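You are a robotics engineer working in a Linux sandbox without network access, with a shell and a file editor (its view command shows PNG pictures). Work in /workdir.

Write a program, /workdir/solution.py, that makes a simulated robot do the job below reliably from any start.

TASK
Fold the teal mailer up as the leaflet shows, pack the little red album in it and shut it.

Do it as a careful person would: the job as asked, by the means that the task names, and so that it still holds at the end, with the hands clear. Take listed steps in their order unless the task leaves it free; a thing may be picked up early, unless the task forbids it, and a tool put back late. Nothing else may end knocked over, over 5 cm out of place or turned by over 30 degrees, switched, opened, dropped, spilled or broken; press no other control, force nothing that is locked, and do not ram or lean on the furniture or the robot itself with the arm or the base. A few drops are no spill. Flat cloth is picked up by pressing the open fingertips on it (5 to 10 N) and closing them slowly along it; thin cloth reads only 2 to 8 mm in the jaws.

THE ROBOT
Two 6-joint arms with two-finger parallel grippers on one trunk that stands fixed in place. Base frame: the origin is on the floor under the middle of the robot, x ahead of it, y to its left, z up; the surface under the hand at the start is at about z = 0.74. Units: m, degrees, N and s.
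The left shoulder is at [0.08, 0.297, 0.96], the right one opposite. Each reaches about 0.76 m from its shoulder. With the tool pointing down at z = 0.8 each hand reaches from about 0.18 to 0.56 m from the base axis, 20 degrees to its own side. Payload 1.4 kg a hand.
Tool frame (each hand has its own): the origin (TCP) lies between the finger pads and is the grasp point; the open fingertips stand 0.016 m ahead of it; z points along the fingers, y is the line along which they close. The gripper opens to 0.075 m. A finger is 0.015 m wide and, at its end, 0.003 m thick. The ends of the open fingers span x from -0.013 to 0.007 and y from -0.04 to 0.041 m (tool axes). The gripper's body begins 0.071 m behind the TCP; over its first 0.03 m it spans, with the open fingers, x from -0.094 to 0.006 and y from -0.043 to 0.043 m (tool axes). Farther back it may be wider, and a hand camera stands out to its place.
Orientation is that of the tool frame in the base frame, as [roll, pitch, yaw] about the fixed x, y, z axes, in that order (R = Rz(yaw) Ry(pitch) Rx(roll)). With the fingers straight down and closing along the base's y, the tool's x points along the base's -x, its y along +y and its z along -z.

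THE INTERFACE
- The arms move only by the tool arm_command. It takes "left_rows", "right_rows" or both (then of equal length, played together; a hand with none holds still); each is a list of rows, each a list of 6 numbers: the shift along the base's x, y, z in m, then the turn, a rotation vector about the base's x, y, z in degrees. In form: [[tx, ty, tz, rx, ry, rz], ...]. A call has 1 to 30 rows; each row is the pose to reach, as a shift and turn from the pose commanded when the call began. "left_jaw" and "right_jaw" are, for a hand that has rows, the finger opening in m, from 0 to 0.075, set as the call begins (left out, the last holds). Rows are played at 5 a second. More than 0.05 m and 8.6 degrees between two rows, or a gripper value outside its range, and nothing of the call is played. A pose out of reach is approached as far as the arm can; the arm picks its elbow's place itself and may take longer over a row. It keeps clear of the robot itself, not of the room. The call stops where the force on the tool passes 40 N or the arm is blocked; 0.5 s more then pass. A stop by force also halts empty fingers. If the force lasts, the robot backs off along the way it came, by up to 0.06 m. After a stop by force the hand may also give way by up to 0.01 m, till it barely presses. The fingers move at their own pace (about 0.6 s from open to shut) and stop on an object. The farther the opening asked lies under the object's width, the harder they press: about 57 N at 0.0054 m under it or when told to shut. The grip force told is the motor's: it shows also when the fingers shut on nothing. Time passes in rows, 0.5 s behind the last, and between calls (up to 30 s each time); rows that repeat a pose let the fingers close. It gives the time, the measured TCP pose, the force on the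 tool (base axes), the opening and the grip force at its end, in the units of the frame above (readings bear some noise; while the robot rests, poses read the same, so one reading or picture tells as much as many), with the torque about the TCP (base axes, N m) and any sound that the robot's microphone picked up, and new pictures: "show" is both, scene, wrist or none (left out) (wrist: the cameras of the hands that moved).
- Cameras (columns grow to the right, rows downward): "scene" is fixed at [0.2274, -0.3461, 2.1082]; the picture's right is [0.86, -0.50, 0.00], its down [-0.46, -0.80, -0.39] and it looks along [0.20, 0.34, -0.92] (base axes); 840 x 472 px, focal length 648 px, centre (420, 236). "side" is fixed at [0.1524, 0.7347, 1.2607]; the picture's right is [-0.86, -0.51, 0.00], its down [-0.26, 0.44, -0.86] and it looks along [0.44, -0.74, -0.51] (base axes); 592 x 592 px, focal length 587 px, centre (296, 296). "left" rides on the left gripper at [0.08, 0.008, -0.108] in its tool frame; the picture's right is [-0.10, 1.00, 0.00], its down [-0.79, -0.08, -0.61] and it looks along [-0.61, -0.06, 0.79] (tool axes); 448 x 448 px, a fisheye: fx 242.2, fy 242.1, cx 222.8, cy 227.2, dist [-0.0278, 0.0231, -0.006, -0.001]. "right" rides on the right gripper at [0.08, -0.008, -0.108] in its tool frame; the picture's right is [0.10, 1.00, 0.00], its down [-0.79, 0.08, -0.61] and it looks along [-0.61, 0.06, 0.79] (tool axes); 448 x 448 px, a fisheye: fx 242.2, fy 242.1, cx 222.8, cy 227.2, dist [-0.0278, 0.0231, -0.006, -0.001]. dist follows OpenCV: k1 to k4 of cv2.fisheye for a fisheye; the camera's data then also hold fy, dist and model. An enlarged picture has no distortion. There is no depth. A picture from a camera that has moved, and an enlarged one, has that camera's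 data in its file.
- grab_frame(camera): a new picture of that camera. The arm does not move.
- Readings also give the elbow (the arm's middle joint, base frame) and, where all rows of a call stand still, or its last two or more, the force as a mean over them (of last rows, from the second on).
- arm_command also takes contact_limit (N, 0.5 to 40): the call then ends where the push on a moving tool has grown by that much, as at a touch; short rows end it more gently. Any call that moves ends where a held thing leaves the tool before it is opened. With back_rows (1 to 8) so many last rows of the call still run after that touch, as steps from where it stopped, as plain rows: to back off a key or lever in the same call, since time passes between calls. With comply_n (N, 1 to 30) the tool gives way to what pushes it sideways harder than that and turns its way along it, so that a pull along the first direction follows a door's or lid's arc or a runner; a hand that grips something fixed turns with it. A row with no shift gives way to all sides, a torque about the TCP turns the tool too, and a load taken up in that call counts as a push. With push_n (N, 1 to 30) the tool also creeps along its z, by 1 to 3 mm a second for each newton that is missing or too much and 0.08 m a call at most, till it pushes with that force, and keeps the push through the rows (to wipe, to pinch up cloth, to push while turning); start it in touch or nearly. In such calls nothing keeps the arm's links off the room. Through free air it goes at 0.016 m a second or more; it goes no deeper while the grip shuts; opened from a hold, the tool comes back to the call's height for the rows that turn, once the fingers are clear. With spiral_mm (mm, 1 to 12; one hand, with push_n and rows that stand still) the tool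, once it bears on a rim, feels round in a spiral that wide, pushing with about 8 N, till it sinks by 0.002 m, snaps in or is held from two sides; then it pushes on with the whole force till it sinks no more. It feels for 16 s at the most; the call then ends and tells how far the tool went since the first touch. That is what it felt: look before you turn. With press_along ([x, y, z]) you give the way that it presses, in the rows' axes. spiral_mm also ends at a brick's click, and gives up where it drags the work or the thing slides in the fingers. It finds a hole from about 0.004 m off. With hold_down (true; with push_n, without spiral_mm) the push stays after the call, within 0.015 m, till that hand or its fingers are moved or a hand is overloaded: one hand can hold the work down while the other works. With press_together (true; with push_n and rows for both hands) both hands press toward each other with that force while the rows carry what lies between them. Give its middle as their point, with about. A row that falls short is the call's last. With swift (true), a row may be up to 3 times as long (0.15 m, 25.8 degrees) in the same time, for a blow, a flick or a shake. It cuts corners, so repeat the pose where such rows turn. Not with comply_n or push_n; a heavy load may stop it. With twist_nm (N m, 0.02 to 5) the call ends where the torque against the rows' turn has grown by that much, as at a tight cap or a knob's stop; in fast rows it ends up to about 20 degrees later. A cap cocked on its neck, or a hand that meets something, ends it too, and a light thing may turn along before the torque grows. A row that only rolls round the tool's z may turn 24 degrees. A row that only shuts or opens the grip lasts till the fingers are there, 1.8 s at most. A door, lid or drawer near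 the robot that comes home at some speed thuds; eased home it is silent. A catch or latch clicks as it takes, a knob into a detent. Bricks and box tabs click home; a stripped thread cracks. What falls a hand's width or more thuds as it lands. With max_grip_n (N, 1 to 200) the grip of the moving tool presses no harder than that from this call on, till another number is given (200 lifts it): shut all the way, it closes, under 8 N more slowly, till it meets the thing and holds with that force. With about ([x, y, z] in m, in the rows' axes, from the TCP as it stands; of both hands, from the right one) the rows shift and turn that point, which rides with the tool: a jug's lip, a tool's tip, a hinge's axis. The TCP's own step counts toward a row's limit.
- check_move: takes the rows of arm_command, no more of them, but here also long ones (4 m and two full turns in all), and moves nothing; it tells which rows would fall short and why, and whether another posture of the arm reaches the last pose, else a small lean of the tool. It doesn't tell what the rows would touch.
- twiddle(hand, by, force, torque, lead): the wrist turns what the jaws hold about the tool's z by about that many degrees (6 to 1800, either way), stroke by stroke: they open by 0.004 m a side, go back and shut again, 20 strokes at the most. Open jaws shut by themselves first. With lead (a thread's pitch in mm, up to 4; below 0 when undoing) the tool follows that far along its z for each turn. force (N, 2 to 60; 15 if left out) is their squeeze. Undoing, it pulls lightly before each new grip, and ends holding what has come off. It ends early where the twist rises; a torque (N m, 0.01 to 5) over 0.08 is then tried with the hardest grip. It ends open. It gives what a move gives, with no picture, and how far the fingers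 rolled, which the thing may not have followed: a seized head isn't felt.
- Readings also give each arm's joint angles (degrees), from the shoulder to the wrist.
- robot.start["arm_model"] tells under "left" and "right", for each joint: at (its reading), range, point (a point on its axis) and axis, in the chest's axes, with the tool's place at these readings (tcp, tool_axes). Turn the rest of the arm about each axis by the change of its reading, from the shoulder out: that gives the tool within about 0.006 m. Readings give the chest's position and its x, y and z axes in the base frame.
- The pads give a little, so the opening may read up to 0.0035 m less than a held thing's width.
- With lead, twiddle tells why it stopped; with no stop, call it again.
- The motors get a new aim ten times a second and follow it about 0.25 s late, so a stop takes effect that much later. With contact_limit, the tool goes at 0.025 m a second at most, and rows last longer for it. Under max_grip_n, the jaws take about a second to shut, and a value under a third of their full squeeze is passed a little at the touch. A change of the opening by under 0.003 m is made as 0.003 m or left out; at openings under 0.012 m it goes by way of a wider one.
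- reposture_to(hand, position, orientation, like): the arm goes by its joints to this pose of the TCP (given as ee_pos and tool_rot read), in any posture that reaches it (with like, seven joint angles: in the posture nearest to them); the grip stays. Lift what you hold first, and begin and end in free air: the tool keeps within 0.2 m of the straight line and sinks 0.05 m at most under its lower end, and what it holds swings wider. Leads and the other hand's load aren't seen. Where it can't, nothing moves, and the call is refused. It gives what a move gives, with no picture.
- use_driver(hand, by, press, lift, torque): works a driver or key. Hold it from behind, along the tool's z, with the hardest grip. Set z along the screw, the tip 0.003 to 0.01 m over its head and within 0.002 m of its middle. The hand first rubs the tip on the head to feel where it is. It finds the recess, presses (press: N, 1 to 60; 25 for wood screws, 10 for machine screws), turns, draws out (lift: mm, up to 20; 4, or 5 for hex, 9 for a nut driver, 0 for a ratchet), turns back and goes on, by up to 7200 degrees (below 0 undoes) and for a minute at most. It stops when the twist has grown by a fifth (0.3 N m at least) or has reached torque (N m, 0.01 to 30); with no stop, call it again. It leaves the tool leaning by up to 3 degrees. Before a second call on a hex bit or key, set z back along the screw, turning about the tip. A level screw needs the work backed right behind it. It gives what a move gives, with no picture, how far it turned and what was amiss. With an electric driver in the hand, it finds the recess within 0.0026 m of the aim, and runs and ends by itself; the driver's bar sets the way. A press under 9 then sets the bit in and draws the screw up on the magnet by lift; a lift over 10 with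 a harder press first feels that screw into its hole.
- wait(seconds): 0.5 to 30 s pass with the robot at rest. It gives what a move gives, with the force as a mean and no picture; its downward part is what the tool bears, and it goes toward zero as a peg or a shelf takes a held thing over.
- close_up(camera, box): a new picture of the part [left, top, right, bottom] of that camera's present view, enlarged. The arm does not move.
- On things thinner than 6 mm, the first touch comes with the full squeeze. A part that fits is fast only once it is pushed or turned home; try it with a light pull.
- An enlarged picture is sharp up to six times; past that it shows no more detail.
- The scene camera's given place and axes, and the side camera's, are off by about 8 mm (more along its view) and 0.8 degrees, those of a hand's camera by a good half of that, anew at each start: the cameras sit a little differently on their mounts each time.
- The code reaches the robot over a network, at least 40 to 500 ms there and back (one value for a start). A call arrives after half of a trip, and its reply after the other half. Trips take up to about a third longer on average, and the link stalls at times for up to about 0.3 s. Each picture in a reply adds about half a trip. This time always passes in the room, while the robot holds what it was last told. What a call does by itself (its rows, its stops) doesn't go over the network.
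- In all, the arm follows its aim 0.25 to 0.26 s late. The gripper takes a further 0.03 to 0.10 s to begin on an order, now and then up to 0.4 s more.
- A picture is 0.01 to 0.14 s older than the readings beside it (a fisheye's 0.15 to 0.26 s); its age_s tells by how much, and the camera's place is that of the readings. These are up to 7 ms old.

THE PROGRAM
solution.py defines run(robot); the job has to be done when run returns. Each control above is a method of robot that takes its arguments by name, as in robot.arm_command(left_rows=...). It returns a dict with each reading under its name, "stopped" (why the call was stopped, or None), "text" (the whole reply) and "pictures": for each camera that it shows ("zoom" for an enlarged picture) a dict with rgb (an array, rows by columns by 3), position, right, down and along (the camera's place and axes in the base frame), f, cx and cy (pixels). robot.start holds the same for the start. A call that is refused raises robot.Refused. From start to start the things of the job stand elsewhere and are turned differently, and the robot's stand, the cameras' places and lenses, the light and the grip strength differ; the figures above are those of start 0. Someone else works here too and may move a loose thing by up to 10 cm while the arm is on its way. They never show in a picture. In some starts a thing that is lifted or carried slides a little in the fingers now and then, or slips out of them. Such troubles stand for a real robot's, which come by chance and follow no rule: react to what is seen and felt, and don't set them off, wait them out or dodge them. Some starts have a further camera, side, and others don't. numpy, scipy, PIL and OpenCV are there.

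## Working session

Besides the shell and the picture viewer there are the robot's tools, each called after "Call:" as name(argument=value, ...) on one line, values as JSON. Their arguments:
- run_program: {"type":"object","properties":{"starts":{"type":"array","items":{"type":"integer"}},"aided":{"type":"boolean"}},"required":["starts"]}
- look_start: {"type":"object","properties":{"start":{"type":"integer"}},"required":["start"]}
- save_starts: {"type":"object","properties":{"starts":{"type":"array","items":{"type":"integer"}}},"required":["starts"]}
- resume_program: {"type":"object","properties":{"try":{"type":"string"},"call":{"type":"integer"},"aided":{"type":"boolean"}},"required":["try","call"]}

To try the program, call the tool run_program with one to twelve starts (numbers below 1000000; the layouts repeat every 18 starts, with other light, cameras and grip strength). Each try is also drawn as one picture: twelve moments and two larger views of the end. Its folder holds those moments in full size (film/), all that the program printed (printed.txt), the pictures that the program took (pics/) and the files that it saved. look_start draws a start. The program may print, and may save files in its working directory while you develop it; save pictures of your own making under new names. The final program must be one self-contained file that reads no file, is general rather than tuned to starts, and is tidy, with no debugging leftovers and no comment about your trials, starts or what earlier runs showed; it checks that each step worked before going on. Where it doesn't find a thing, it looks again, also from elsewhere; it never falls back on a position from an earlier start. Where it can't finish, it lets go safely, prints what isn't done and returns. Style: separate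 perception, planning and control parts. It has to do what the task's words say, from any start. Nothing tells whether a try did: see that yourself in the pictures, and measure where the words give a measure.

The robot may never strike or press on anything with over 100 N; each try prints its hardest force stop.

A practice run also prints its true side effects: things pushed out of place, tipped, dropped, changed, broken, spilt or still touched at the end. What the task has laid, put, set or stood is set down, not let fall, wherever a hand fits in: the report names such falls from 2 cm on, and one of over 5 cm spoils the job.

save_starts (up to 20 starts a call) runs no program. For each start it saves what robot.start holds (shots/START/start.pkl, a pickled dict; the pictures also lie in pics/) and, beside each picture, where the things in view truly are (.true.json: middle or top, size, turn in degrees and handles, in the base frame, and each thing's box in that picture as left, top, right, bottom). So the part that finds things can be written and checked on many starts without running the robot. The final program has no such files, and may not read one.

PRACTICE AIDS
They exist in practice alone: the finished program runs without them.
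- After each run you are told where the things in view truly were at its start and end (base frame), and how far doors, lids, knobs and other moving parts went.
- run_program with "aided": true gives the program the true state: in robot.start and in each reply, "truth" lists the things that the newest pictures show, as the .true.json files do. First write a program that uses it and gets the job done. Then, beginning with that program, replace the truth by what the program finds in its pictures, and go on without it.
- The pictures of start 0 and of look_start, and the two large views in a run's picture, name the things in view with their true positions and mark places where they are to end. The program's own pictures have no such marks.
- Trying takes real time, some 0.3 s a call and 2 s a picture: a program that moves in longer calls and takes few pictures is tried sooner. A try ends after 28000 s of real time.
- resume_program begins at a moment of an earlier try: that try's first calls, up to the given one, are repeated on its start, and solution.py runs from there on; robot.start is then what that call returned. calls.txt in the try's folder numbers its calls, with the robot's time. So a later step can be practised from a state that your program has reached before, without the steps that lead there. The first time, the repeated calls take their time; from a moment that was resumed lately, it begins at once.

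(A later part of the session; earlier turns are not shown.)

```bash
cd /workdir && sed -n 760,1260p solution.py
```

```text
        z, y = bearing(self.heading), self.flip * EZ
        return Pose(R @ vec(self.x, self.y, self.z) + t, R @ np.array([cross(y, z), y, z]).T, box.axes @ np.asarray(force, float))

    def as_held(self, box, pose):
        R, t = box.frames()[self.panel]
        x, y, _ = (pose.p - t) @ R
        return self._replace(x=x, y=y, heading=self.heading + wrap(azimuth(pose.R[:, 2] @ R) - self.heading))


def plan_way(hand, start, goal, opening, things, other_hand, room=25.0):
    """Poses that lead through free air from start to goal, and what is left of the cost of coming near anything."""
    trees = cKDTree(things), cKDTree(other_hand)
    q0, q1, rotation = joints(hand, start), joints(hand, goal), turn_of(goal.R @ start.R.T)
    tips = start.p + start.R @ TIP, goal.p + goal.R @ TIP

    def way(x, by_joints):
        for t in np.linspace(0, 1, 13)[1:]:
            s = np.clip((t - x[6]) / (1 - x[6] - x[7]), 0, 1)
            R = linkage(hand, q0 + (q1 - q0) * s)[0].R if by_joints and t < 1 else turn(rotation * s) @ start.R
            detour = [np.interp(t, [0, 0.25, 0.75, 1], [0, a, b, 0]) for a, b in zip(x[:3], x[3:6])]
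            yield Pose(tips[0] * (1 - t) + tips[1] * t + detour - R @ TIP, R)

    def gaps(pose):
        points = hand_points(pose, opening)
        body = np.vstack([points, wrist_points(hand, pose)])
        return vec(trees[0].query(body, distance_upper_bound=room)[0].min(),
                   trees[1].query(body, distance_upper_bound=room + 15)[0].min() - 15,
                   points[:, 2].min() - TABLE + 5, trunk_gap(points), 4 * margin(hand, pose))

    def cost(x, by_joints, bound):
        total, q = (norm(x[:3]) + norm(x[3:6])) / 330, q0
        for pose in list(way(x, by_joints))[:-1]:
            before, q = q, joints(hand, pose)
            total += max(0, np.abs(q - before).max() - 25) / 5 + 10 * np.sum(np.maximum(0, 1 - gaps(pose) / room) ** 2)
            if total > bound:
                break
        return total

    best = (1e9, None, None)
    for by_joints in (False, True):
        for up in (0, 50, 100):
            x = vec(0, 0, up, 0, 0, up, 0.1, 0.1)
            best = min(best, (cost(x, by_joints, best[0]), x, by_joints), key=lambda entry: entry[0])
    random = np.random.default_rng(0)
    for _ in range(150):
        if best[0] < 0.8:
            break
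        x = best[1] + random.normal(size=8) * np.repeat([30, 0.1], [6, 2]) * (random.random(8) < 0.5)
        x[6:] = np.clip(x[6:], 0, 0.4)
        by_joints = best[2] ^ (random.random() < 0.15)
        best = min(best, (cost(x, by_joints, best[0]), x, by_joints), key=lambda entry: entry[0])
    return list(way(*best[1:])), best[0]


def freedom(hand, pose, opening=0.0, other_hand=None):
    """Millimetres of room toward the robot's body and its joint limits."""
    room = 4 * margin(hand, pose)
    if room > 0:
        points = hand_points(pose, opening)
        room = min(room, trunk_gap(points))
        if other_hand is not None:
            room = min(room, cKDTree(other_hand).query(points)[0].min() - 15)
    return room


def survey_poses(hand, box, random):
    """Endless varied poses over the work place from which the hand's camera sees the flat mailer."""
    middle = box.origin + 50 * box.axes[:, 1]
    while True:
        R = turn(-90 * EZ) @ hand_tool(hand, random.uniform(0, 60), random.uniform(60, 260), random.uniform(-180, 180))
        tip = random.uniform([280, -110 - 40 * SIDE[hand], TABLE + 60], [500, 190 - 40 * SIDE[hand], TABLE + 150])
        pose = Pose(tip - R @ TIP, R)
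        sight = middle - pose.p - R @ vec(80, 0, -108)
        if unit(sight) @ R @ vec(-0.61, 0, 0.79) > 0.8 and norm(sight) > 200 and freedom(hand, pose, 75) > 40:
            points = hand_points(pose, 75)
            if points[:, 2].min() > TABLE + 50 and points[:, 0].max() < 560:
                yield pose


def drag_plan(box, goal):
    """A spot on the flat blank and a lean for each hand's fingertips, and the mailer's states on the way."""
    steps = int(max(norm(goal.origin - box.origin) / 20, abs(goal["yaw"] - box["yaw"]) / 8)) + 1
    states = [box.toward(goal, share) for share in np.linspace(0, 1, steps + 1)]

    def room(choice):
        least = 70
        for state in states[:-1:2] + states[-1:]:
            left, right = (reach_out(hand, state.origin + state.axes @ spot, lean) for hand, (spot, lean) in zip(HANDS, choice))
            least = min(least, freedom("left", left), freedom("right", right, 0, hand_points(left, 0)))
        return least

    lefts = [(vec(x, y, CARD), lean) for x, y in ((-125, 0), (-110, 85), (-50, 150), (-30, 205)) for lean in (20, 12, 5)]
    rights = [(vec(x, y, CARD), lean) for x, y in ((120, 0), (165, 10)) for lean in (20, 35)]
    return dict(zip(HANDS, max(((a, b) for a in lefts for b in rights), key=room))), states


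def dragging_posture(hand, points):
    """Poses for the fingertips at all the points. They slip on what they lean over by more than 45 degrees."""
    def touch(point, force=ZERO, *, lean, aside, roll):
        out = azimuth(point - SHOULDER[hand]) + aside
        R = tool(lean, out, out + 180 + roll)
        return Pose(point - R @ TIP, R, force)

    def room(pose):
        return min(26, margin(hand, pose), 0.6 * trunk_gap(hand_points(pose, 40)))

    choices = [partial(touch, lean=lean, aside=aside, roll=roll)
               for roll, aside in ((0, 0), (60, 0), (90, 15), (105, 10)) for lean in (10, 15, 20, 25, 30, 35, 39, 42)]
    return max(choices, key=lambda choice: min(room(choice(point)) for point in points))


def near_corner(album, hand):
    """From the middle of the album's cover to the spot on it that the hand reaches best."""
    axes, half = turn(album.yaw * EZ), vec(*ALBUM_SIZE[:2], 48) / 2 - 24
    return axes @ np.clip(unit(SHOULDER[hand] - album.centre) @ axes * 32, -half, half)


# ----------------------------------------------------------------------------------------------------
# Control
# ----------------------------------------------------------------------------------------------------

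FRICTION = vec(0.2, 1.25, 0.8, 0.6, 0.7, 0.55)
STIFFNESS = vec(80, 80, 80, 10, 10, 10) * 1000 * np.pi / 180


class Arm:
    """What is known of one arm. aim is the true pose that is wanted; command is what the motors were told for it."""

    def __init__(self, hand, reply):
        self.hand, self.errors = hand, ArmErrors(hand, ArmErrors.USUAL)
        self.travel, self.trim, self.contact = np.zeros(6), np.zeros(6), TIP
        self.read(reply)
        self.jaw = self.opening
        self.forget_command()

    def read(self, reply):
        R = Rotation.from_euler("xyz", reply[f"{self.hand}_tool_rot"], degrees=True).as_matrix()
        self.reading = Pose(1000 * np.array(reply[f"{self.hand}_ee_pos"], float), R)
        self.opening = 1000 * reply[f"{self.hand}_grip_width"]
        self.posture = [float(angle) for angle in reply[f"{self.hand}_joint angles"]]

    @property
    def pose(self):
        return self.errors.true_pose(self.reading, self.travel)

    def forget_command(self):
        self.command, self.aim, self.trim = self.reading, self.pose, np.zeros(6)

    def joint_error(self):
        return self.errors.read_joints(self.pose) - self.errors.read_joints(self.aim)

    def commands(self, aims):
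        """Lead each aim by the joints' friction, and by their give under the force that is to be exerted."""
        before, last, commands = self.errors.read_joints(self.aim), self.command, []
        for aim in aims:
            q = self.errors.read_joints(aim)
            self.travel = np.where(np.abs(q - before) > 0.02, np.sign(q - before), self.travel)
            _, points, axes = linkage(self.hand, q)
            give = np.cross(axes, aim.p + aim.R @ self.contact - points) @ aim.force / STIFFNESS
            led = q + (FRICTION + BACKLASH) * self.travel + give + self.trim
            p, R, _ = linkage(self.hand, np.clip(led, LIMITS[:, 0] - [0, 0, 4, 0, 0, 0], LIMITS[:, 1]))[0]
            shift, rotation = p - last.p, turn_of(R @ last.R.T)
            last = Pose(last.p + shift * min(1, 48 / (norm(shift) + 1e-9)), turn(rotation * min(1, 8.4 / (norm(rotation) + 1e-9))) @ last.R)
            commands.append(last)
            before = q
        return commands


class Hands:
    """Moves both arms through true poses."""

    def __init__(self, robot):
        self.robot, self.heard = robot, ""
        self.arms = {hand: Arm(hand, robot.start) for hand in HANDS}

    def __getitem__(self, hand):
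        return self.arms[hand]

    def take(self, reply):
        for arm in self.arms.values():
            arm.read(reply)
        return self.listen(reply)

    def listen(self, reply):
        self.heard += "".join(re.findall(r"heard:.*", reply["text"]))
        return reply

    def wait(self, seconds):
        self.take(self.robot.wait(seconds=seconds))

    def move(self, ways, jaws=(), step=25, swing=6, rows=1, hold=2, **options):
        """ways gives a pose or a list of poses for each hand; each leg takes at least so many rows."""
        jaws = dict(jaws)
        ways = {**{hand: self[hand].aim for hand in jaws}, **ways}
        ways = {hand: [self[hand].aim] + ([way] if isinstance(way, Pose) else list(way)) for hand, way in ways.items()}
        aims = {hand: [] for hand in ways}
        for i in range(1, max(map(len, ways.values()))):
            legs = {hand: (way[min(i - 1, len(way) - 1)], way[min(i, len(way) - 1)]) for hand, way in ways.items()}
            n = int(np.ceil(max(max(norm(b.p - a.p) / step, norm(turn_of(b.R @ a.R.T)) / swing, norm(b.force - a.force) / 3, rows)
                                for a, b in legs.values()) - 1e-6))
            for hand, (a, b) in legs.items():
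                rotation = turn_of(b.R @ a.R.T)
                aims[hand] += [Pose(a.p + (b.p - a.p) * t, turn(rotation * t) @ a.R, a.force + (b.force - a.force) * t)
                               for t in np.arange(1, n + 1) / n]
        aims = {hand: way + way[-1:] * hold for hand, way in aims.items()}
        for first in range(0, max(map(len, aims.values())), 30):
            self.play({hand: way[first:first + 30] for hand, way in aims.items()}, jaws, options)

    def play(self, aims, jaws, options, chances=2):
        """One call to the robot. It is taken up again if it only stopped because open jaws lost touch with card."""
        arguments, commands = dict(options), {hand: self[hand].commands(way) for hand, way in aims.items()}
        for hand, way in commands.items():
            start = self[hand].command
            arguments[f"{hand}_rows"] = [np.r_[(pose.p - start.p) / 1000, turn_of(pose.R @ start.R.T)].tolist() for pose in way]
            if hand in jaws:
                self[hand].jaw = jaws[hand]
                arguments[f"{hand}_jaw"] = jaws[hand] / 1000
        try:
            reply = self.take(self.robot.arm_command(**arguments))
        except self.robot.Refused as refusal:
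            raise Setback(f"a move was refused: {refusal}") from refusal
        if reason := reply["stopped"]:
            ways = {hand: aims.get(hand, [self[hand].aim] * max(map(len, aims.values()))) for hand in HANDS}
            for arm in self.arms.values():
                arm.forget_command()
            brushed = re.search(r"row (\d+) \((left|right) hand\): the held thing", reason)
            if chances and brushed and self[brushed[2]].jaw > 0:
                return self.play({hand: way[int(brushed[1]) - 1:] for hand, way in ways.items()}, jaws, options, chances - 1)
            raise (Halt if "held thing" in reason or "blocked" in reason else Setback)(reason)
        short = {hand: int(row) for hand, row in re.findall(r"(left|right) hand out of reach[^:]*: row (\d+)", reply["text"])}
        last = min(short.values(), default=0) - 1
        for hand in aims:
            self[hand].command, self[hand].aim = commands[hand][last], aims[hand][last]
        for hand in short:
            self.anchor(hand)
        if short:
            raise Halt(f"the {' and '.join(short)} hand fell short")

    def anchor(self, hand):
        """After a move that fell short, make the commanded pose the present one."""
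        arm = self[hand]
        angles = Rotation.from_matrix(arm.reading.R).as_euler("xyz", degrees=True).tolist()
        with suppress(self.robot.Refused):
            self.take(self.robot.reposture_to(hand=hand, position=(arm.reading.p / 1000).tolist(), orientation=angles, like=arm.posture))
        arm.forget_command()

    def go(self, hand, way, jaw=None, **options):
        self.move({hand: way}, {} if jaw is None else {hand: jaw}, **options)

    def grip(self, jaws, **options):
        self.move({}, jaws, hold=4, **options)

    def settle(self, *hands, tolerance=2.0):
        """Take out what is left of the error, in free air."""
        for _ in range(3):
            off = [self[h] for h in hands if norm(self[h].pose.p - self[h].aim.p) > tolerance
                   or norm(turn_of(self[h].pose.R @ self[h].aim.R.T)) > 1.5]
            if not off:
                return
            for arm in off:
                error = arm.joint_error()
                large = np.abs(error) > 0.15
                arm.travel = np.where(large, -np.sign(error), arm.travel)
                arm.trim = np.clip(arm.trim - 0.7 * error * large, -1.5, 1.5)
            self.move({arm.hand: arm.aim for arm in off})


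class Eyes:
    """Takes pictures and corrects their cameras' places."""

    def __init__(self, robot, hands):
        self.robot, self.hands = robot, hands
        self.fixed = {name: View(picture) for name, picture in robot.start["pictures"].items() if name in ("scene", "side")}
        self.offsets = {name: np.zeros(6) for name in self.fixed}

    def snap(self, camera):
        return View(self.hands.listen(self.robot.grab_frame(camera=camera))["pictures"][camera])

    def wrist(self, hand):
        view, arm = self.snap(hand), self.hands[hand]
        view.position, view.axes = arm.errors.true_camera(view.position, view.axes, arm.reading, arm.travel)
        return view

    def enlarged(self, camera, points, border=45):
        """A fixed camera's picture of the part of its view that holds the points, or of all of it."""
        whole = self.fixed[camera]
        pixels, edge = whole.project(points), border * whole.density(points.mean(0))
        box = np.clip([pixels.min(0) - edge, pixels.max(0) + edge], 0, whole.size[::-1]).astype(int)
        if (box[1] - box[0]).min() < 30:
            view = self.snap(camera)
        else:
            view = View(self.hands.listen(self.robot.close_up(camera=camera, box=box.ravel().tolist()))["pictures"]["zoom"])
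        view.move(self.offsets[camera])
        return view

    def align(self, camera, box):
        """Correct a fixed camera's place by the flat mailer; tells whether it saw enough of it."""
        self.offsets[camera] = np.zeros(6)
        fit = fit_edges([self.enlarged(camera, box.cloud())], box, {}, (10, 1), (35, 25, 15, 8, 5, 3, 3))
        self.offsets[camera] = fit.offsets[0]
        return fit.agreeing > 100

    def views(self, box, hands, earlier, border=45):
        views = [*earlier, *(self.enlarged(camera, box.cloud(), border) for camera in self.fixed), *map(self.wrist, hands)]
        for view in views:
            view.scale = max(view.density(box.origin), 1.2)
        return views


# ----------------------------------------------------------------------------------------------------
# The job: getting ready
# ----------------------------------------------------------------------------------------------------

WORK_PLACE = flat_mailer(380, 70, -80)
ALBUM_PARKING = vec(600, -185, TABLE + ALBUM_SIZE[2])


class Bench:
    """What is known of the things on the table, and the moves that all steps share."""

    def __init__(self, robot):
        self.hands = Hands(robot)
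        self.eyes = Eyes(robot, self.hands)
        self.box, self.album = None, None
        self.grips, self.locked = {}, set()
        self.attempt = 0

    def varied(self, *values):
        """Another value for each attempt at a stage."""
        return values[self.attempt % len(values)]

    def things(self):
        points = [np.full((1, 3), 1e4)]
        if self.box is not None:
            points.append(self.box.cloud())
        if self.album is not None:
            corners = album_corners(self.album)
            points += [np.linspace(a, b, 8) for a in corners[:4] for b in corners[:4]]
        return np.vstack(points)

    def travel(self, hand, goal, jaw=None, settle=False):
        """Through free air, round the things and the other hand."""
        arm, other = self.hands[hand], self.hands[OTHER[hand]]
        obstacle = np.vstack([hand_points(other.pose, other.opening), wrist_points(other.hand, other.pose)])
        for room in (25, 45, 70):
            with suppress(Halt):
                way, _ = plan_way(hand, arm.aim, goal, max(arm.jaw, jaw or 0), self.things(), obstacle, room)
                self.hands.go(hand, way, jaw, step=35, swing=8)
                if settle:
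                    self.hands.settle(hand)
                return
        raise Setback(f"the {hand} hand found no way")

    def rest(self, *hands):
        for hand in hands:
            if norm(self.hands[hand].aim.p - rest_pose(hand).p) > 20:
                self.travel(hand, rest_pose(hand))

    def find_flat(self, hands=()):
        """Search the whole table for the flat mailer, with the hands' cameras too if the fixed ones don't show it."""
        views = [self.eyes.enlarged(camera, vec((150, -250, TABLE), (150, 450, TABLE), (750, 450, TABLE), (750, -250, TABLE)))
                 for camera in self.eyes.fixed] + [self.eyes.wrist(hand) for hand in hands]
        box, share = find_flat_mailer(views)
        if share < 0.55 and not hands:
            for hand in HANDS:
                self.travel(hand, reach_out(hand, vec(330, -150 * SIDE[hand], TABLE + 230), 5))
            return self.find_flat(HANDS)
        require(share > 0.5, "the flat mailer was not found")
        self.box = fit_edges(views, box, dict(x=30, y=30, yaw=10), (8, 0.8), (20, 12, 8, 5, 3)).box

    def look(self, hands=HANDS, unless=(), earlier=(), **spread):
        """Update the mailer's state from new views and earlier ones.

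        spread names what is less certain than usual; unless lists other angles that the creases may have.
        """
        usual = dict(x=5, y=5, z=0.7, yaw=2, pitch=0.7, roll=0.7, **{name: 2.5 for name in HINGES if name not in self.locked})
        spread = {**usual, **{name.replace("_", " "): sigma for name, sigma in spread.items()}}
        guesses = [self.box.but(angles) for angles in ({}, *unless)]
        views = self.eyes.views(self.box, hands, earlier)
        fit = best_fit(views, [fit_mailer(views, guess, spread) for guess in guesses])
        if fit.agreeing < 150 or bare_share(views, fit.box) > 0.22:
            views = self.eyes.views(self.box, hands, earlier, 160)
            guesses += [relocate(views, guess) for guess in guesses]
            fit = best_fit(views, [fit_mailer(views, guess, {**spread, "x": 10, "y": 10, "yaw": 6}) for guess in guesses])
        require(fit.agreeing > 40, "the mailer was not seen")
        self.box = fit.box
        self.grips = {hand: grip.as_held(self.box, self.hands[hand].pose) for hand, grip in self.grips.items()}
        return self.box

    def confirm(self):
        """Look again after the hands have travelled to the loose mailer."""
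        before, box = self.box, self.look(x=10, y=10, yaw=6)
        require(norm(box.origin - before.origin) < 15 and abs(box["yaw"] - before["yaw"]) < 8, "the mailer was moved")
        return box

    def fingertip(self, hand, tip=TIP):
        """Where it is, in the mailer's frame."""
        pose = self.hands[hand].pose
        return self.box.own(pose.p + pose.R @ tip)

    def close_on(self, grips, thickness=(1.2, 4.0), **options):
        self.hands.grip(dict.fromkeys(grips, 0), **options)
        for hand, grip in grips.items():
            require(thickness[0] < self.hands[hand].opening < thickness[1], f"the {hand} hand missed the {grip.panel} panel")
            self.grips[hand] = grip

    def let_go(self, hand, opening):
        self.grips.pop(hand, None)
        self.hands.go(hand, self.hands[hand].aim._replace(force=ZERO), opening, hold=4, max_grip_n=200)

    def release(self, hand, opening, distance=60):
        self.let_go(hand, opening)
        self.hands.go(hand, drawn_back(self.hands[hand].aim, distance), step=15, hold=0)

    def withdraw(self, hand):
        """From wherever the hand is to its resting place."""
        arm = self.hands[hand]
        arm.contact = TIP
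        if norm(arm.aim.p - rest_pose(hand).p) > 20:
            with suppress(Halt):
                self.release(hand, min(75, arm.opening + 20) if arm.opening > 1.2 else 0, 50)
                self.lift_off(hand, max(0, TABLE + 170 - arm.aim.p[2]))
            self.rest(hand)
        self.grips.pop(hand, None)

    def carry(self, states, forces=lambda hand, state: ZERO, step=14, **options):
        """Take the mailer through the states with the hands that hold it."""
        self.hands.move({hand: [above_table(grip.pose(state, forces(hand, state)), 3) for state in states]
                         for hand, grip in self.grips.items()}, step=step, **options)
        self.box = states[-1]
        for hand in self.grips:
            require(self.hands[hand].opening > 1.2, f"the card slipped out of the {hand} hand")

    def toward(self, goal, count=None):
        count = count or int(max(abs(goal[name] - self.box[name]) for name in goal if name not in "xyz") / 12) + 1
        return [self.box.toward(goal, share) for share in np.arange(1, count + 1) / count]

    def hold_down(self, hand, point, R, force):
        self.travel(hand, at(self.box, point + 40 * EZ, R), jaw=0)
        self.hands.go(hand, landing(at(self.box, point, R, force=-force * EZ)), step=12)

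    def lift_off(self, hand, height=45):
        pose = self.hands[hand].aim._replace(force=ZERO)
        self.hands.go(hand, [pose, shifted(pose, height * EZ)], step=15, hold=0)

    def find_album(self, hands=()):
        place = vec((300, -350, TABLE), (300, 100, TABLE), (850, 100, TABLE), (850, -350, TABLE))
        if self.album is not None:
            place = self.album.centre + 110 * np.array([EX, EY, -EX, -EY])
        album = find_album([self.eyes.enlarged("scene", place)] + [self.eyes.wrist(hand) for hand in hands])
        for point in (vec(480, -200, TABLE + 200), vec(480, -50, TABLE + 200), vec(380, -150, TABLE + 200)):
            if album is None:
                self.travel("right", reach_out("right", point, 20))
                album = find_album([self.eyes.snap("scene"), self.eyes.wrist("right")])
        require(album is not None, "the album was not found")
        self.album = album
        return album


def calibrate(bench):
    """Learn the errors of arms and cameras by looking at the flat mailer from many sides."""
    hands, eyes = bench.hands, bench.eyes
    bench.rest(*HANDS)
    bench.find_flat()
    box, random, sightings = bench.box, np.random.default_rng(1), {hand: [] for hand in HANDS}
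    eyes.align("scene", box)
    for hand in HANDS:
        arm, poses = hands[hand], survey_poses(hand, box, random)
        waiting = [next(poses) for _ in range(13)]
        while waiting:
            nearest = min(range(len(waiting)), key=lambda i: norm(joints(hand, waiting[i]) - joints(hand, arm.aim)))
            bench.travel(hand, waiting.pop(nearest), jaw=75)
            view = eyes.snap(hand)
            nominal = view.position, view.axes
            view.position, view.axes = arm.errors.true_camera(*nominal, arm.reading, arm.travel)
            if found := sight_camera(view, box):
                sightings[hand].append(Sighting(arm.reading, arm.travel, nominal, *found))
        require(len(sightings[hand]) >= 8, f"the {hand} hand's camera did not see the mailer")
        bench.rest(hand)
    after = fit_edges([eyes.enlarged("scene", box.cloud())], box, dict(x=30, y=30, yaw=10))
    require(after.agreeing > 100 and norm(after.box.origin - box.origin) < 3, "the mailer was moved")
    errors, bench.box, misfit = solve_arm_errors(sightings, box)
    require(misfit < 1.1, "the pictures of the mailer disagree")
    for hand in HANDS:
        hands[hand].errors = errors[hand]
        hands[hand].aim = hands[hand].pose
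    for camera in list(eyes.fixed):
        if not eyes.align(camera, bench.box) and camera != "scene":
            del eyes.fixed[camera]


def slide_album(bench, goal):
    """Put the closed fingertips on the album and draw it along the table."""
    hands, hand = bench.hands, "right"
    for tries in range(6):
        top = bench.album.centre + EZ * ALBUM_SIZE[2] / 2
        if norm(top - goal) < 25:
            return
        require(tries < 5, "the album could not be slid")
        inward = near_corner(bench.album, hand) if norm(top - SHOULDER[hand]) > 700 else ZERO
        start, end, press = top + inward, goal + inward, -6 * EZ
```

```bash
cd /workdir && sed -n 1260,1700p solution.py
```

```text
        start, end, press = top + inward, goal + inward, -6 * EZ
        touch = dragging_posture(hand, [start + 40 * EZ, start, end])
        bench.travel(hand, touch(start + 40 * EZ), jaw=75, settle=True)
        if norm(bench.find_album([hand]).centre + EZ * ALBUM_SIZE[2] / 2 - top) > 20:
            continue
        hands.grip({hand: 0})
        hands.go(hand, landing(touch(start, press)), step=10)
        way = [touch(point, press + 2.5 * unit(end - start)) for point in np.linspace(start, end, 6)[1:]]
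        hands.go(hand, way[0], step=4, hold=0)
        hands.go(hand, way[1:] + [touch(end), touch(end + 60 * EZ)], step=12)
        hands.grip({hand: 75})
        bench.album = bench.album._replace(centre=goal - EZ * ALBUM_SIZE[2] / 2)
        bench.find_album([hand])


def lay_out(bench):
    """Make room, and draw the flat mailer to where both hands can work on it."""
    hands = bench.hands
    for _ in range(4):
        bench.rest(*HANDS)
        bench.find_flat()
        box = bench.look((), z=0.01, pitch=0.01, roll=0.01, left_top=8).level()
        spots, states = drag_plan(box, WORK_PLACE)
        swept = np.vstack([state.cloud() for state in states + [flat_mailer(350, 30, -55), flat_mailer(360, 50, -100)]])
        album = bench.find_album()
        if album.centre[0] < 560 or cKDTree(swept).query(album.centre)[0] < 70:
            slide_album(bench, ALBUM_PARKING)
        if norm(box.origin - WORK_PLACE.origin) < 20 and abs(box["yaw"] - WORK_PLACE["yaw"]) < 6:
            return

        def touch(hand, state, up=0, force=ZERO):
            return reach_out(hand, state.origin + state.axes @ spots[hand][0] + up * EZ, spots[hand][1], force)

        for hand in HANDS:
            bench.travel(hand, touch(hand, box, 35), jaw=0)
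        if norm(bench.look(x=20, y=20, yaw=6).origin - box.origin) > 8:
            continue
        hands.move({hand: landing(touch(hand, box, force=-8 * EZ)) for hand in HANDS}, step=12)
        hands.move({hand: [touch(hand, b, force=5.5 * unit((touch(hand, b).p - touch(hand, a).p) * [1, 1, 0]) - 8 * EZ)
                           for a, b in zip(states, states[1:])] for hand in HANDS}, step=10)
        bench.box = WORK_PLACE
        hands.move({hand: [touch(hand, WORK_PLACE, force=-4 * EZ), touch(hand, WORK_PLACE, 60)] for hand in HANDS}, step=12)
    raise Setback("the mailer could not be drawn to the work place")


# ----------------------------------------------------------------------------------------------------
# The job: folding the walls
# ----------------------------------------------------------------------------------------------------

FRONT_GRIP = Pinch("front", 46, -88, 123, -1)
WALL_GRIP = Pinch("left outer", -135, -8, 45, -1, 4.85)
BACK_CREASE = vec(0, 59, CARD / 2)


def pressing(newtons):
    return lambda hand, state: -newtons * EZ


def placed(box, x, y, yaw, **angles):
    return box.level().but(x=x, y=y, yaw=yaw, **angles)


def raised(box, angle, **angles):
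    """The base raised about its back crease."""
    return box.tipped(BACK_CREASE, pitch=-angle).but(**angles)


def flap_height(box):
    return box.spot("left inner", -204.5, 0)[2]


def pry_up_flap(bench, push):
    """Lift the end of the left flap by the friction of a finger pad, while the other hand holds the base down."""
    hands, opening = bench.hands, 40
    bench.travel("left", at(bench.box, (-216, 0, 30), tool(12, 0, -90), pad(opening)), jaw=opening, settle=True)
    bench.confirm()
    bench.hold_down("right", vec(-30, 0, CARD), tool(40, 190, 280), 13)
    box = bench.look().level()

    def finger(x, z, inward=0, down=0):
        return at(box, (x, 0, z), tool(12, 0, -90), pad(opening), (inward, 0, -down))

    hands["left"].contact = pad(opening)
    hands.go("left", finger(-216, 15))
    hands.settle("left")
    hands.go("left", [finger(-214, 0), finger(-214, 0, 0, 9)], step=10)
    z = bench.fingertip("left", pad(opening))[2]
    hands.go("left", finger(-204, z, push, 9), step=4)
    hands.go("left", [finger(-204, z, push, 1), finger(-204, z + 4, push)], rows=11)
    x = bench.fingertip("left", pad(opening))[0]
    hands.go("left", [finger(x + 58 * (1 - cos(a)), z + 60 * sin(a), push * cos(a), push * sin(a)) for a in (15, 30, 45, 55, 65)],
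             step=4, hold=6)
    hands.go("left", [finger(x + 33, z + 58), finger(x + 20, z + 66), finger(-235, 60)], step=10)
    hands["left"].contact = TIP
    bench.box = box.but({"left top": 15})


def pinch_flap(bench):
    """Get a finger under the left flap and take it by its faces."""
    hands = bench.hands
    for push in (6, 6, 7, 7, 8, 8):
        if flap_height(bench.box) < 14:
            pry_up_flap(bench, push)
            hands.go("left", at(bench.box, (-230, 0, 40), tool(52, 0, -90), pad(40)), swing=8)
            bench.look(left_top=12)
    require(flap_height(bench.box) >= 14, "the side flap did not come up")
    box, R = bench.box.level(), tool(52, 0, -90)
    hands.go("left", [at(box, (x, 0, z), R, pad(40)) for x, z in ((-222, 25), (-214, 5), (-200, 5), (-178, 6))], step=10)
    hands.go("left", at(box, (-173, 0, 18), R, pad(3)), 0, rows=3, hold=4)
    require(hands["left"].opening > 1.2, "the side flap was missed")


def take_front_wall(bench):
    """Lift the blank by its left flap, so that the right hand can take the front wall in the air."""
    hands = bench.hands
    pinch_flap(bench)
    box = bench.box.level()
    bench.lift_off("right", 30)
    R = turn(40 * EX) @ tool(35, 180, 0)
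    grasp = drawn_back(at(box, (35, -78, 72), R), 7)
    hands.go("right", [at(box, (120, -60, 110), tool(40, 150, 0)), drawn_back(grasp, 50)], 70)
    hands.go("left", at(box, (-172, 0, 96), turn(-20 * EX) @ tool(55, 0, -90)), step=12)
    bench.box = box.but(z=TABLE + 45, pitch=-12, roll=8, lid=3, back=5)
    bench.look(x=10, y=10, z=15, yaw=5, pitch=8, roll=8, left_top=10, left_outer=10, back=8, lid=8, right_outer=8)
    hands.go("right", grasp, step=12)
    bench.close_on({"right": FRONT_GRIP})
    bench.release("left", 40)
    bench.box = box.but(front=55)
    bench.carry([bench.box], pressing(2))
    bench.look(x=12, y=12, yaw=6, left_top=8, front=6)


def hold_front_wall(bench):
    """Take the front wall again if the right hand has lost it."""
    if "right" in bench.grips:
        return

    def grasp(back):
        box = bench.box.level()
        steep = FRONT_GRIP.pose(box.but(front=max(70, box["front"])))
        return above_table(drawn_back(FRONT_GRIP.pose(box), back)._replace(R=steep.R), 50)

    bench.travel("right", grasp(55), jaw=50, settle=True)
    bench.confirm()
    bench.hands.go("right", grasp(0), step=10)
    bench.close_on({"right": FRONT_GRIP})
    bench.carry([bench.box.level().but(front=max(60, bench.box["front"]))], pressing(2))
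    bench.look(x=10, y=10, yaw=6, front=6)


def crease_back_wall(bench):
    """Raise the base against the back wall that is held down, so that the lid stands off the table afterwards."""
    box = placed(bench.box, 372, 40, -85)
    bench.carry([box, raised(box, 25, front=28, back=25)])
    bench.look(x=8, y=8, z=5, yaw=4, pitch=6, back=6)
    flat = bench.box.tipped(BACK_CREASE, pitch=0, roll=0).level().but(back=0)
    R = flat.axes @ tool(30, -35, 175)
    bench.hold_down("left", bench.box.own(flat.origin + flat.axes @ vec(-75, 88, CARD)), bench.box.axes.T @ R, 13)
    bench.carry([raised(flat, angle, front=front, back=angle) for angle, front in ((50, 28), (70, 25), (78, 22))], hold=20)
    bench.carry([raised(flat, angle, front=front, back=angle) for angle, front in ((60, 25), (42, 28))], hold=0)
    bench.lift_off("left", 80)
    bench.carry([raised(flat, angle, front=front, back=35) for angle, front in ((20, 35), (0, 50))])
    bench.rest("left")
    bench.look(x=8, y=8, yaw=4, back=12, lid=4)
    require(bench.box["back"] > 20, "the back wall's crease did not give")


def fold_front_wall(bench):
    bench.carry([bench.box.level().but(front=75), placed(bench.box, 360, 50, -100, front=90)], pressing(2))
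    box = bench.look(x=8, y=8, yaw=4, front=5).level()
    bench.hold_down("left", vec(-65, 10, CARD), tool(35, 0, -90), 12)
    bench.carry([box.but(front=angle) for angle in (110, 128, 142)], pressing(2))
    bench.hands.wait(15)
    bench.carry([box.but(front=angle) for angle in (130, 105, 78)], hold=0)
    bench.lift_off("left", 80)
    bench.carry(bench.toward(placed(bench.box, 350, 30, -55, front=76)))
    bench.look(x=10, y=10, yaw=5, pitch=3, back=8, front=5)


def fold_back_wall(bench):
    """Take the lid by its left wing and bend the back wall far over, raising the base to meet it."""
    hands, grip = bench.hands, Pinch("left wing", -103, 181, -35, -1)
    bench.travel("left", drawn_back(grip.pose(bench.box), 60), jaw=70)
    bench.look(back=4, lid=4)
    hands.go("left", grip.pose(bench.box), step=12)
    hands.settle("left")
    bench.close_on({"left": grip})
    bench.look(back=4, lid=4)
    box = placed(bench.box, 350, 30, -80, front=76, back=90, lid=0).but({"left wing": 0})

    def forces(hand, state):
        share = state["pitch"] / -43
        if hand == "right":
            return share * vec(0, 3.5, 3.3)
        return turn(state["back"] * EX) @ vec(0, -3, np.interp(state["back"], (40, 90, 158), (0, 1.2, 5.5)))

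    over = [raised(box, 43 * t, front=76 - 38 * t, back=90 + 68 * t, lid=-4 * t) for t in (0.25, 0.5, 0.75, 1)]
    bench.carry(bench.toward(box) + over, forces)
    hands.wait(20)
    bench.carry([raised(box, 43 * t, front=80 - 42 * t, back=94 + 62 * t) for t in (0.75, 0.5, 0.25, 0)])
    bench.release("left", 70)
    bench.box = bench.box.but(back=85)
    bench.carry([placed(bench.box, 370, 30, -92, front=82)], pressing(5))
    bench.look(x=8, y=8, yaw=4, back=10, lid=6, front=5)
    require(bench.box["back"] > 65, "the back wall did not stay up")


def fold_ear(bench, hand, wall, end):
    """Push an ear round, well past square, with the closed fingertips."""
    hands, ear, k, s = bench.hands, f"{hand} {wall} ear", SIDE[hand], 1 if wall == "back" else -1
    box = bench.box
    if box[ear] > 65:
        return

    def finger(angle, radius=38, up=0, push=0):
        round_by = 0.3 * np.clip(angle, 0, 140)
        R = hand_tool(hand, 50, 180 - round_by, 270 - round_by) if wall == "back" else hand_tool(hand, 50, 180, 0)
        point = box.but({ear: angle}).spot(ear, k * (90 + radius), s * 84)
        return at(box, point + up * EZ, R, force=push * vec(-k * sin(angle), -s * cos(angle), 0))

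    bench.travel(hand, finger(-25, 80, 30), jaw=0, settle=True)
    box = bench.look()
    hands.go(hand, [finger(-25, 72, 5), finger(-30, 47)], hold=0)
    hands.go(hand, [finger(angle, push=1.5 * angle / end) for angle in np.linspace(0, end, 8)], step=12)
    hands.wait(10)
    hands.go(hand, [finger(100), finger(65), finger(50, 60, 10), finger(40, 90, 40)], step=15)
    bench.box = box.but({ear: 75})
    bench.look(**{ear: 20, "back": 10})
    require(bench.box[ear] > 55, f"the {ear} did not stay in")


def fold_left_ears(bench):
    fold_ear(bench, "left", "front", 128)
    fold_ear(bench, "left", "back", 148)


def right_back_wall(bench, hand):
    """Push the sagging lid upright from behind its wing."""
    for attempt in range(3):
        if bench.box["back"] > 78:
            return
        box, k, R = bench.box, SIDE[hand], hand_tool(hand, 55, 180, 270)
        _, y, z = box.spot(f"{hand} wing", k * 108, 170)
        bench.travel(hand, at(box, (k * 165, y + 30, z - 10), R), jaw=0)
        bench.hands.go(hand, at(box, (k * 106, y + 30, z - 10), R), hold=0)
        bench.hands.go(hand, at(box, (k * 106, 54 - 6 * attempt, 108), R, force=-EY), step=10, hold=10)
        bench.hands.go(hand, [at(box, (k * x, 110, 105), R) for x in (106, 170)], step=12)
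        bench.box = box.but(back=78)
        bench.look(back=12)


def over_side(hand, box, out, z, lean, opening=0, force=(0, 0), y=-12):
    """Jaws across a side wall; out and z place the end of the inner finger."""
    k, R = SIDE[hand], turn(20 * EX) @ hand_tool(hand, lean, 180, -90)
    return at(box, (k * out, y, z), R, pad(-np.sign(k * R[0, 1]) * opening), (k * force[0], 0, force[1]))


def side_creases(hand):
    return [f"{hand} {name}" for name in ("outer", "top", "inner", "front ear", "back ear")]


def raise_side_wall(bench, hand):
    """Tip the mailer so that the side flap leaves the table, get the fingers under it, and stand it up."""
    hands, k = bench.hands, SIDE[hand]
    outer, top, inner, *ears = side_creases(hand)
    box = bench.box.level()

    def raising(*angles):
        return [over_side(hand, box, 93 + 85 * cos(a), 1.5 + 85 * sin(a), 50) for a in angles]

    bench.travel(hand, over_side(hand, box, 232, 45, 50), jaw=0)
    bench.carry([box.tipped(vec(-k * 93, 0, 0), roll=-k * 9)])
    hands.go(hand, [over_side(hand, box, 230, 10, 50), over_side(hand, box, 172, 14, 50)] + raising(20), step=12, hold=0)
    bench.carry([box.but(front=90)], pressing(4), hold=0)
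    hands.go(hand, raising(35), step=12)
    bench.box = bench.box.but({outer: 23, top: box[top] + 12, inner: 6})
    box = bench.look(**{outer: 10, top: 10}).level()
    require(box[outer] > 12, "the finger did not get under the side flap")
    hands.go(hand, raising(55, 75, 88), step=12)
    bench.box = box.but({outer: 76, **dict.fromkeys(ears, 88)})
    box = bench.look(**{outer: 8, top: 8}).level()
    for out, z, opening in ((92, 82, 30), (90, 84, 52)):
        hands.go(hand, over_side(hand, box, out, z, 45, opening), opening, rows=2)


def raise_creased_wall(bench, hand):
    """Stand up a wall that was rolled before and has sprung open."""
    bench.travel(hand, over_side(hand, bench.box.level(), 112, 112, 55, 70), jaw=70, settle=True)
    box = bench.confirm().level()
    bench.carry([box.but(front=90)], pressing(4))
    bench.hands.go(hand, over_side(hand, box, 85, 95, 55, 70), step=8)


def wall_is_rolled(box, hand):
    return box[f"{hand} outer"] > 78 and box[f"{hand} top"] + box[f"{hand} inner"] > 150


def count_as_locked(bench, hand):
    """From now on the creases of that side are taken to be square."""
    bench.box = bench.box.but(dict.fromkeys(side_creases(hand), 90))
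    bench.locked.update(side_creases(hand))


def tabs_clicked(bench, hand):
    if "click" in bench.hands.heard:
        count_as_locked(bench, hand)
    return f"{hand} outer" in bench.locked


def roll_inner_wall(bench, hand):
    """Roll the inner wall down over the ears, squeeze it against them and ratchet its tabs down into their slots."""
    hands, box = bench.hands, bench.box.level()

    def finger(*place, **more):
        return over_side(hand, box, *place, **more)

    hands.go(hand, [finger(64, 79, 42, 52, (-1, -1)), finger(52, 56, 25, 52, (-1, -2))], 52, step=8)
    hands.go(hand, finger(55, 38, 15, 45, (0, -2)), 45, step=8)
    hands.go(hand, [finger(55, 20, 0, 42, (0, -1)), finger(55, 15, -3, 42)], 42, step=8, hold=3)
    hands.go(hand, finger(88, 17, -3), 0, rows=3, hold=6)
    for grip, push, lean in [(15, 14, -14)] + 4 * [(6, 0, -1), (22, 14, -16)]:
        if not tabs_clicked(bench, hand):
            with suppress(Halt):
                hands.go(hand, finger(90, 18 + lean / 7, lean, force=(0, -push)), 0, swing=4, hold=4, max_grip_n=grip)
    bench.box = box.but(dict.fromkeys(side_creases(hand), 90), front=87, back=86)
    hands.go(hand, finger(90, 17, -6), hold=0)
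    hands.go(hand, finger(90, 18, -3), 35, hold=3, max_grip_n=200)
    hands.go(hand, finger(90, 72, 0), hold=0)
    hands.grip({hand: 0})
    bench.look(unless=[] if tabs_clicked(bench, hand) else [dict(zip(side_creases(hand), (52, 37, 65)))])
    require(wall_is_rolled(bench.box, hand), f"the {hand} wall sprang open")


def seat_side_wall(bench, hand):
    """Press the inner edge of the wall's top down with the fingertips, with the front wall and its ears square."""
    hands = bench.hands
    bench.carry([bench.box.level().but(front=93)], pressing(4))
    box = bench.look(x=8, y=8).level()
    for out in (87, 85, 89):
        hands.go(hand, over_side(hand, box, out, 65, 0), hold=1)
        hands.settle(hand)
        hands.go(hand, [over_side(hand, box, out, 57, 0, force=(0, -push)) for push in (0, 10)], step=8)
        if bench.fingertip(hand)[2] > 48:
            hands.go(hand, over_side(hand, box, out, 57, 0, force=(0, -18)))
        hands.go(hand, over_side(hand, box, out, 57, 0), hold=0)
    bench.lift_off(hand, 20)
    require(tabs_clicked(bench, hand) or bench.attempt > 1, f"the {hand} wall's tabs did not click home")
    require(wall_is_rolled(bench.look(), hand), f"the {hand} wall sprang open")
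    count_as_locked(bench, hand)


def fold_side_wall(bench, hand):
    if wall_is_rolled(bench.box, hand):
        bench.travel(hand, over_side(hand, bench.box.level(), 90, 80, 0), jaw=0)
        bench.confirm()
    else:
        bench.hands.heard = ""
        right_back_wall(bench, hand)
        (raise_side_wall if bench.box[f"{hand} inner"] < 35 else raise_creased_wall)(bench, hand)
        roll_inner_wall(bench, hand)
    seat_side_wall(bench, hand)


def fold_left_wall(bench):
    fold_side_wall(bench, "left")


def hold_left_wall(bench):
    """Hand the mailer over to the left hand, unless that holds it already."""
    if "left" in bench.grips:
        return
    if "right" in bench.grips:
        bench.carry([placed(bench.box, 390, 30, -85)], pressing(2))
    bench.travel("left", shifted(WALL_GRIP.pose(bench.box), 50 * EZ), jaw=40, settle=True)
    bench.hands.go("left", WALL_GRIP.pose(bench.confirm()), step=12)
    bench.close_on({"left": WALL_GRIP}, (6, 12))
    if "right" in bench.grips:
        bench.release("right", 30, 65)
    bench.carry(bench.toward(placed(bench.box, 390, 30, -85)), pressing(2))
    bench.carry([bench.box], pressing(8))
    bench.look(x=8, y=8, yaw=4)


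def fold_right_ears(bench):
    fold_ear(bench, "right", "front", 122)
    fold_ear(bench, "right", "back", 135)


def fold_right_wall(bench):
    fold_side_wall(bench, "right")


# ----------------------------------------------------------------------------------------------------
# The job: packing and shutting
# ----------------------------------------------------------------------------------------------------

ALBUM_PICKING = vec(490, -160, TABLE + ALBUM_SIZE[2])
WING_GRIPS = {hand: Pinch(f"{hand} wing", SIDE[hand] * 110, 192.3, -90 - 42 * SIDE[hand], SIDE[hand]) for hand in HANDS}
TUCK_GRIP = Pinch("tuck", 50, 256.7, -112, 1)
LID_CREASE = vec(0, 59, 54.8)
BACKSTOP_OPENING = 24
BACKSTOP_TIP = pad(BACKSTOP_OPENING)
TUCKING = (56, 121, 2.2), (62, 121, 2.2), (67, 120, 2.2), (72, 115, 1.8), (77, 109, 1), (78, 107, 1), (78, 107, 1)
SHUTTING_PLACE = flat_mailer(420, 25, -48)


def set_mailer_aside(bench):
    goal = placed(bench.box, 390, 90, -89)
    if bench.grips or norm(bench.box.origin - goal.origin) > 25 or abs(bench.box["yaw"] - goal["yaw"]) > 8:
        hold_left_wall(bench)
        bench.carry(bench.toward(goal), pressing(2))
        bench.let_go("left", 30)
        bench.lift_off("left", 60)
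        bench.rest("left")
        bench.look(x=8, y=8, yaw=4)


def album_grasp(album, heading, height):
    """Jaws across the album's width, from whichever of its ends lies nearer the heading."""
    heading += wrap(album.yaw + 90 - heading, 180)
    R = tool(12, heading + 180, heading)
    return Pose(vec(*album.centre[:2], TABLE + height) - R @ TIP, R)


def roomier_heading(album, box):
    def room(heading):
        grasp = album_grasp(album, heading, 7)
        return min(freedom("right", grasp, 75), cKDTree(box.cloud()).query(hand_points(grasp, 75))[0].min())

    return max((album.yaw + 90, album.yaw - 90), key=room)


def pick_album(bench):
    hands, hand = bench.hands, "right"
    bench.find_album([hand])
    for _ in range(4):
        slide_album(bench, ALBUM_PICKING)
        heading = roomier_heading(bench.album, bench.box)
        bench.travel(hand, album_grasp(bench.album, heading, 70), jaw=75, settle=True)
        album = bench.find_album([hand])
        above = album_grasp(album, heading, 35)
```

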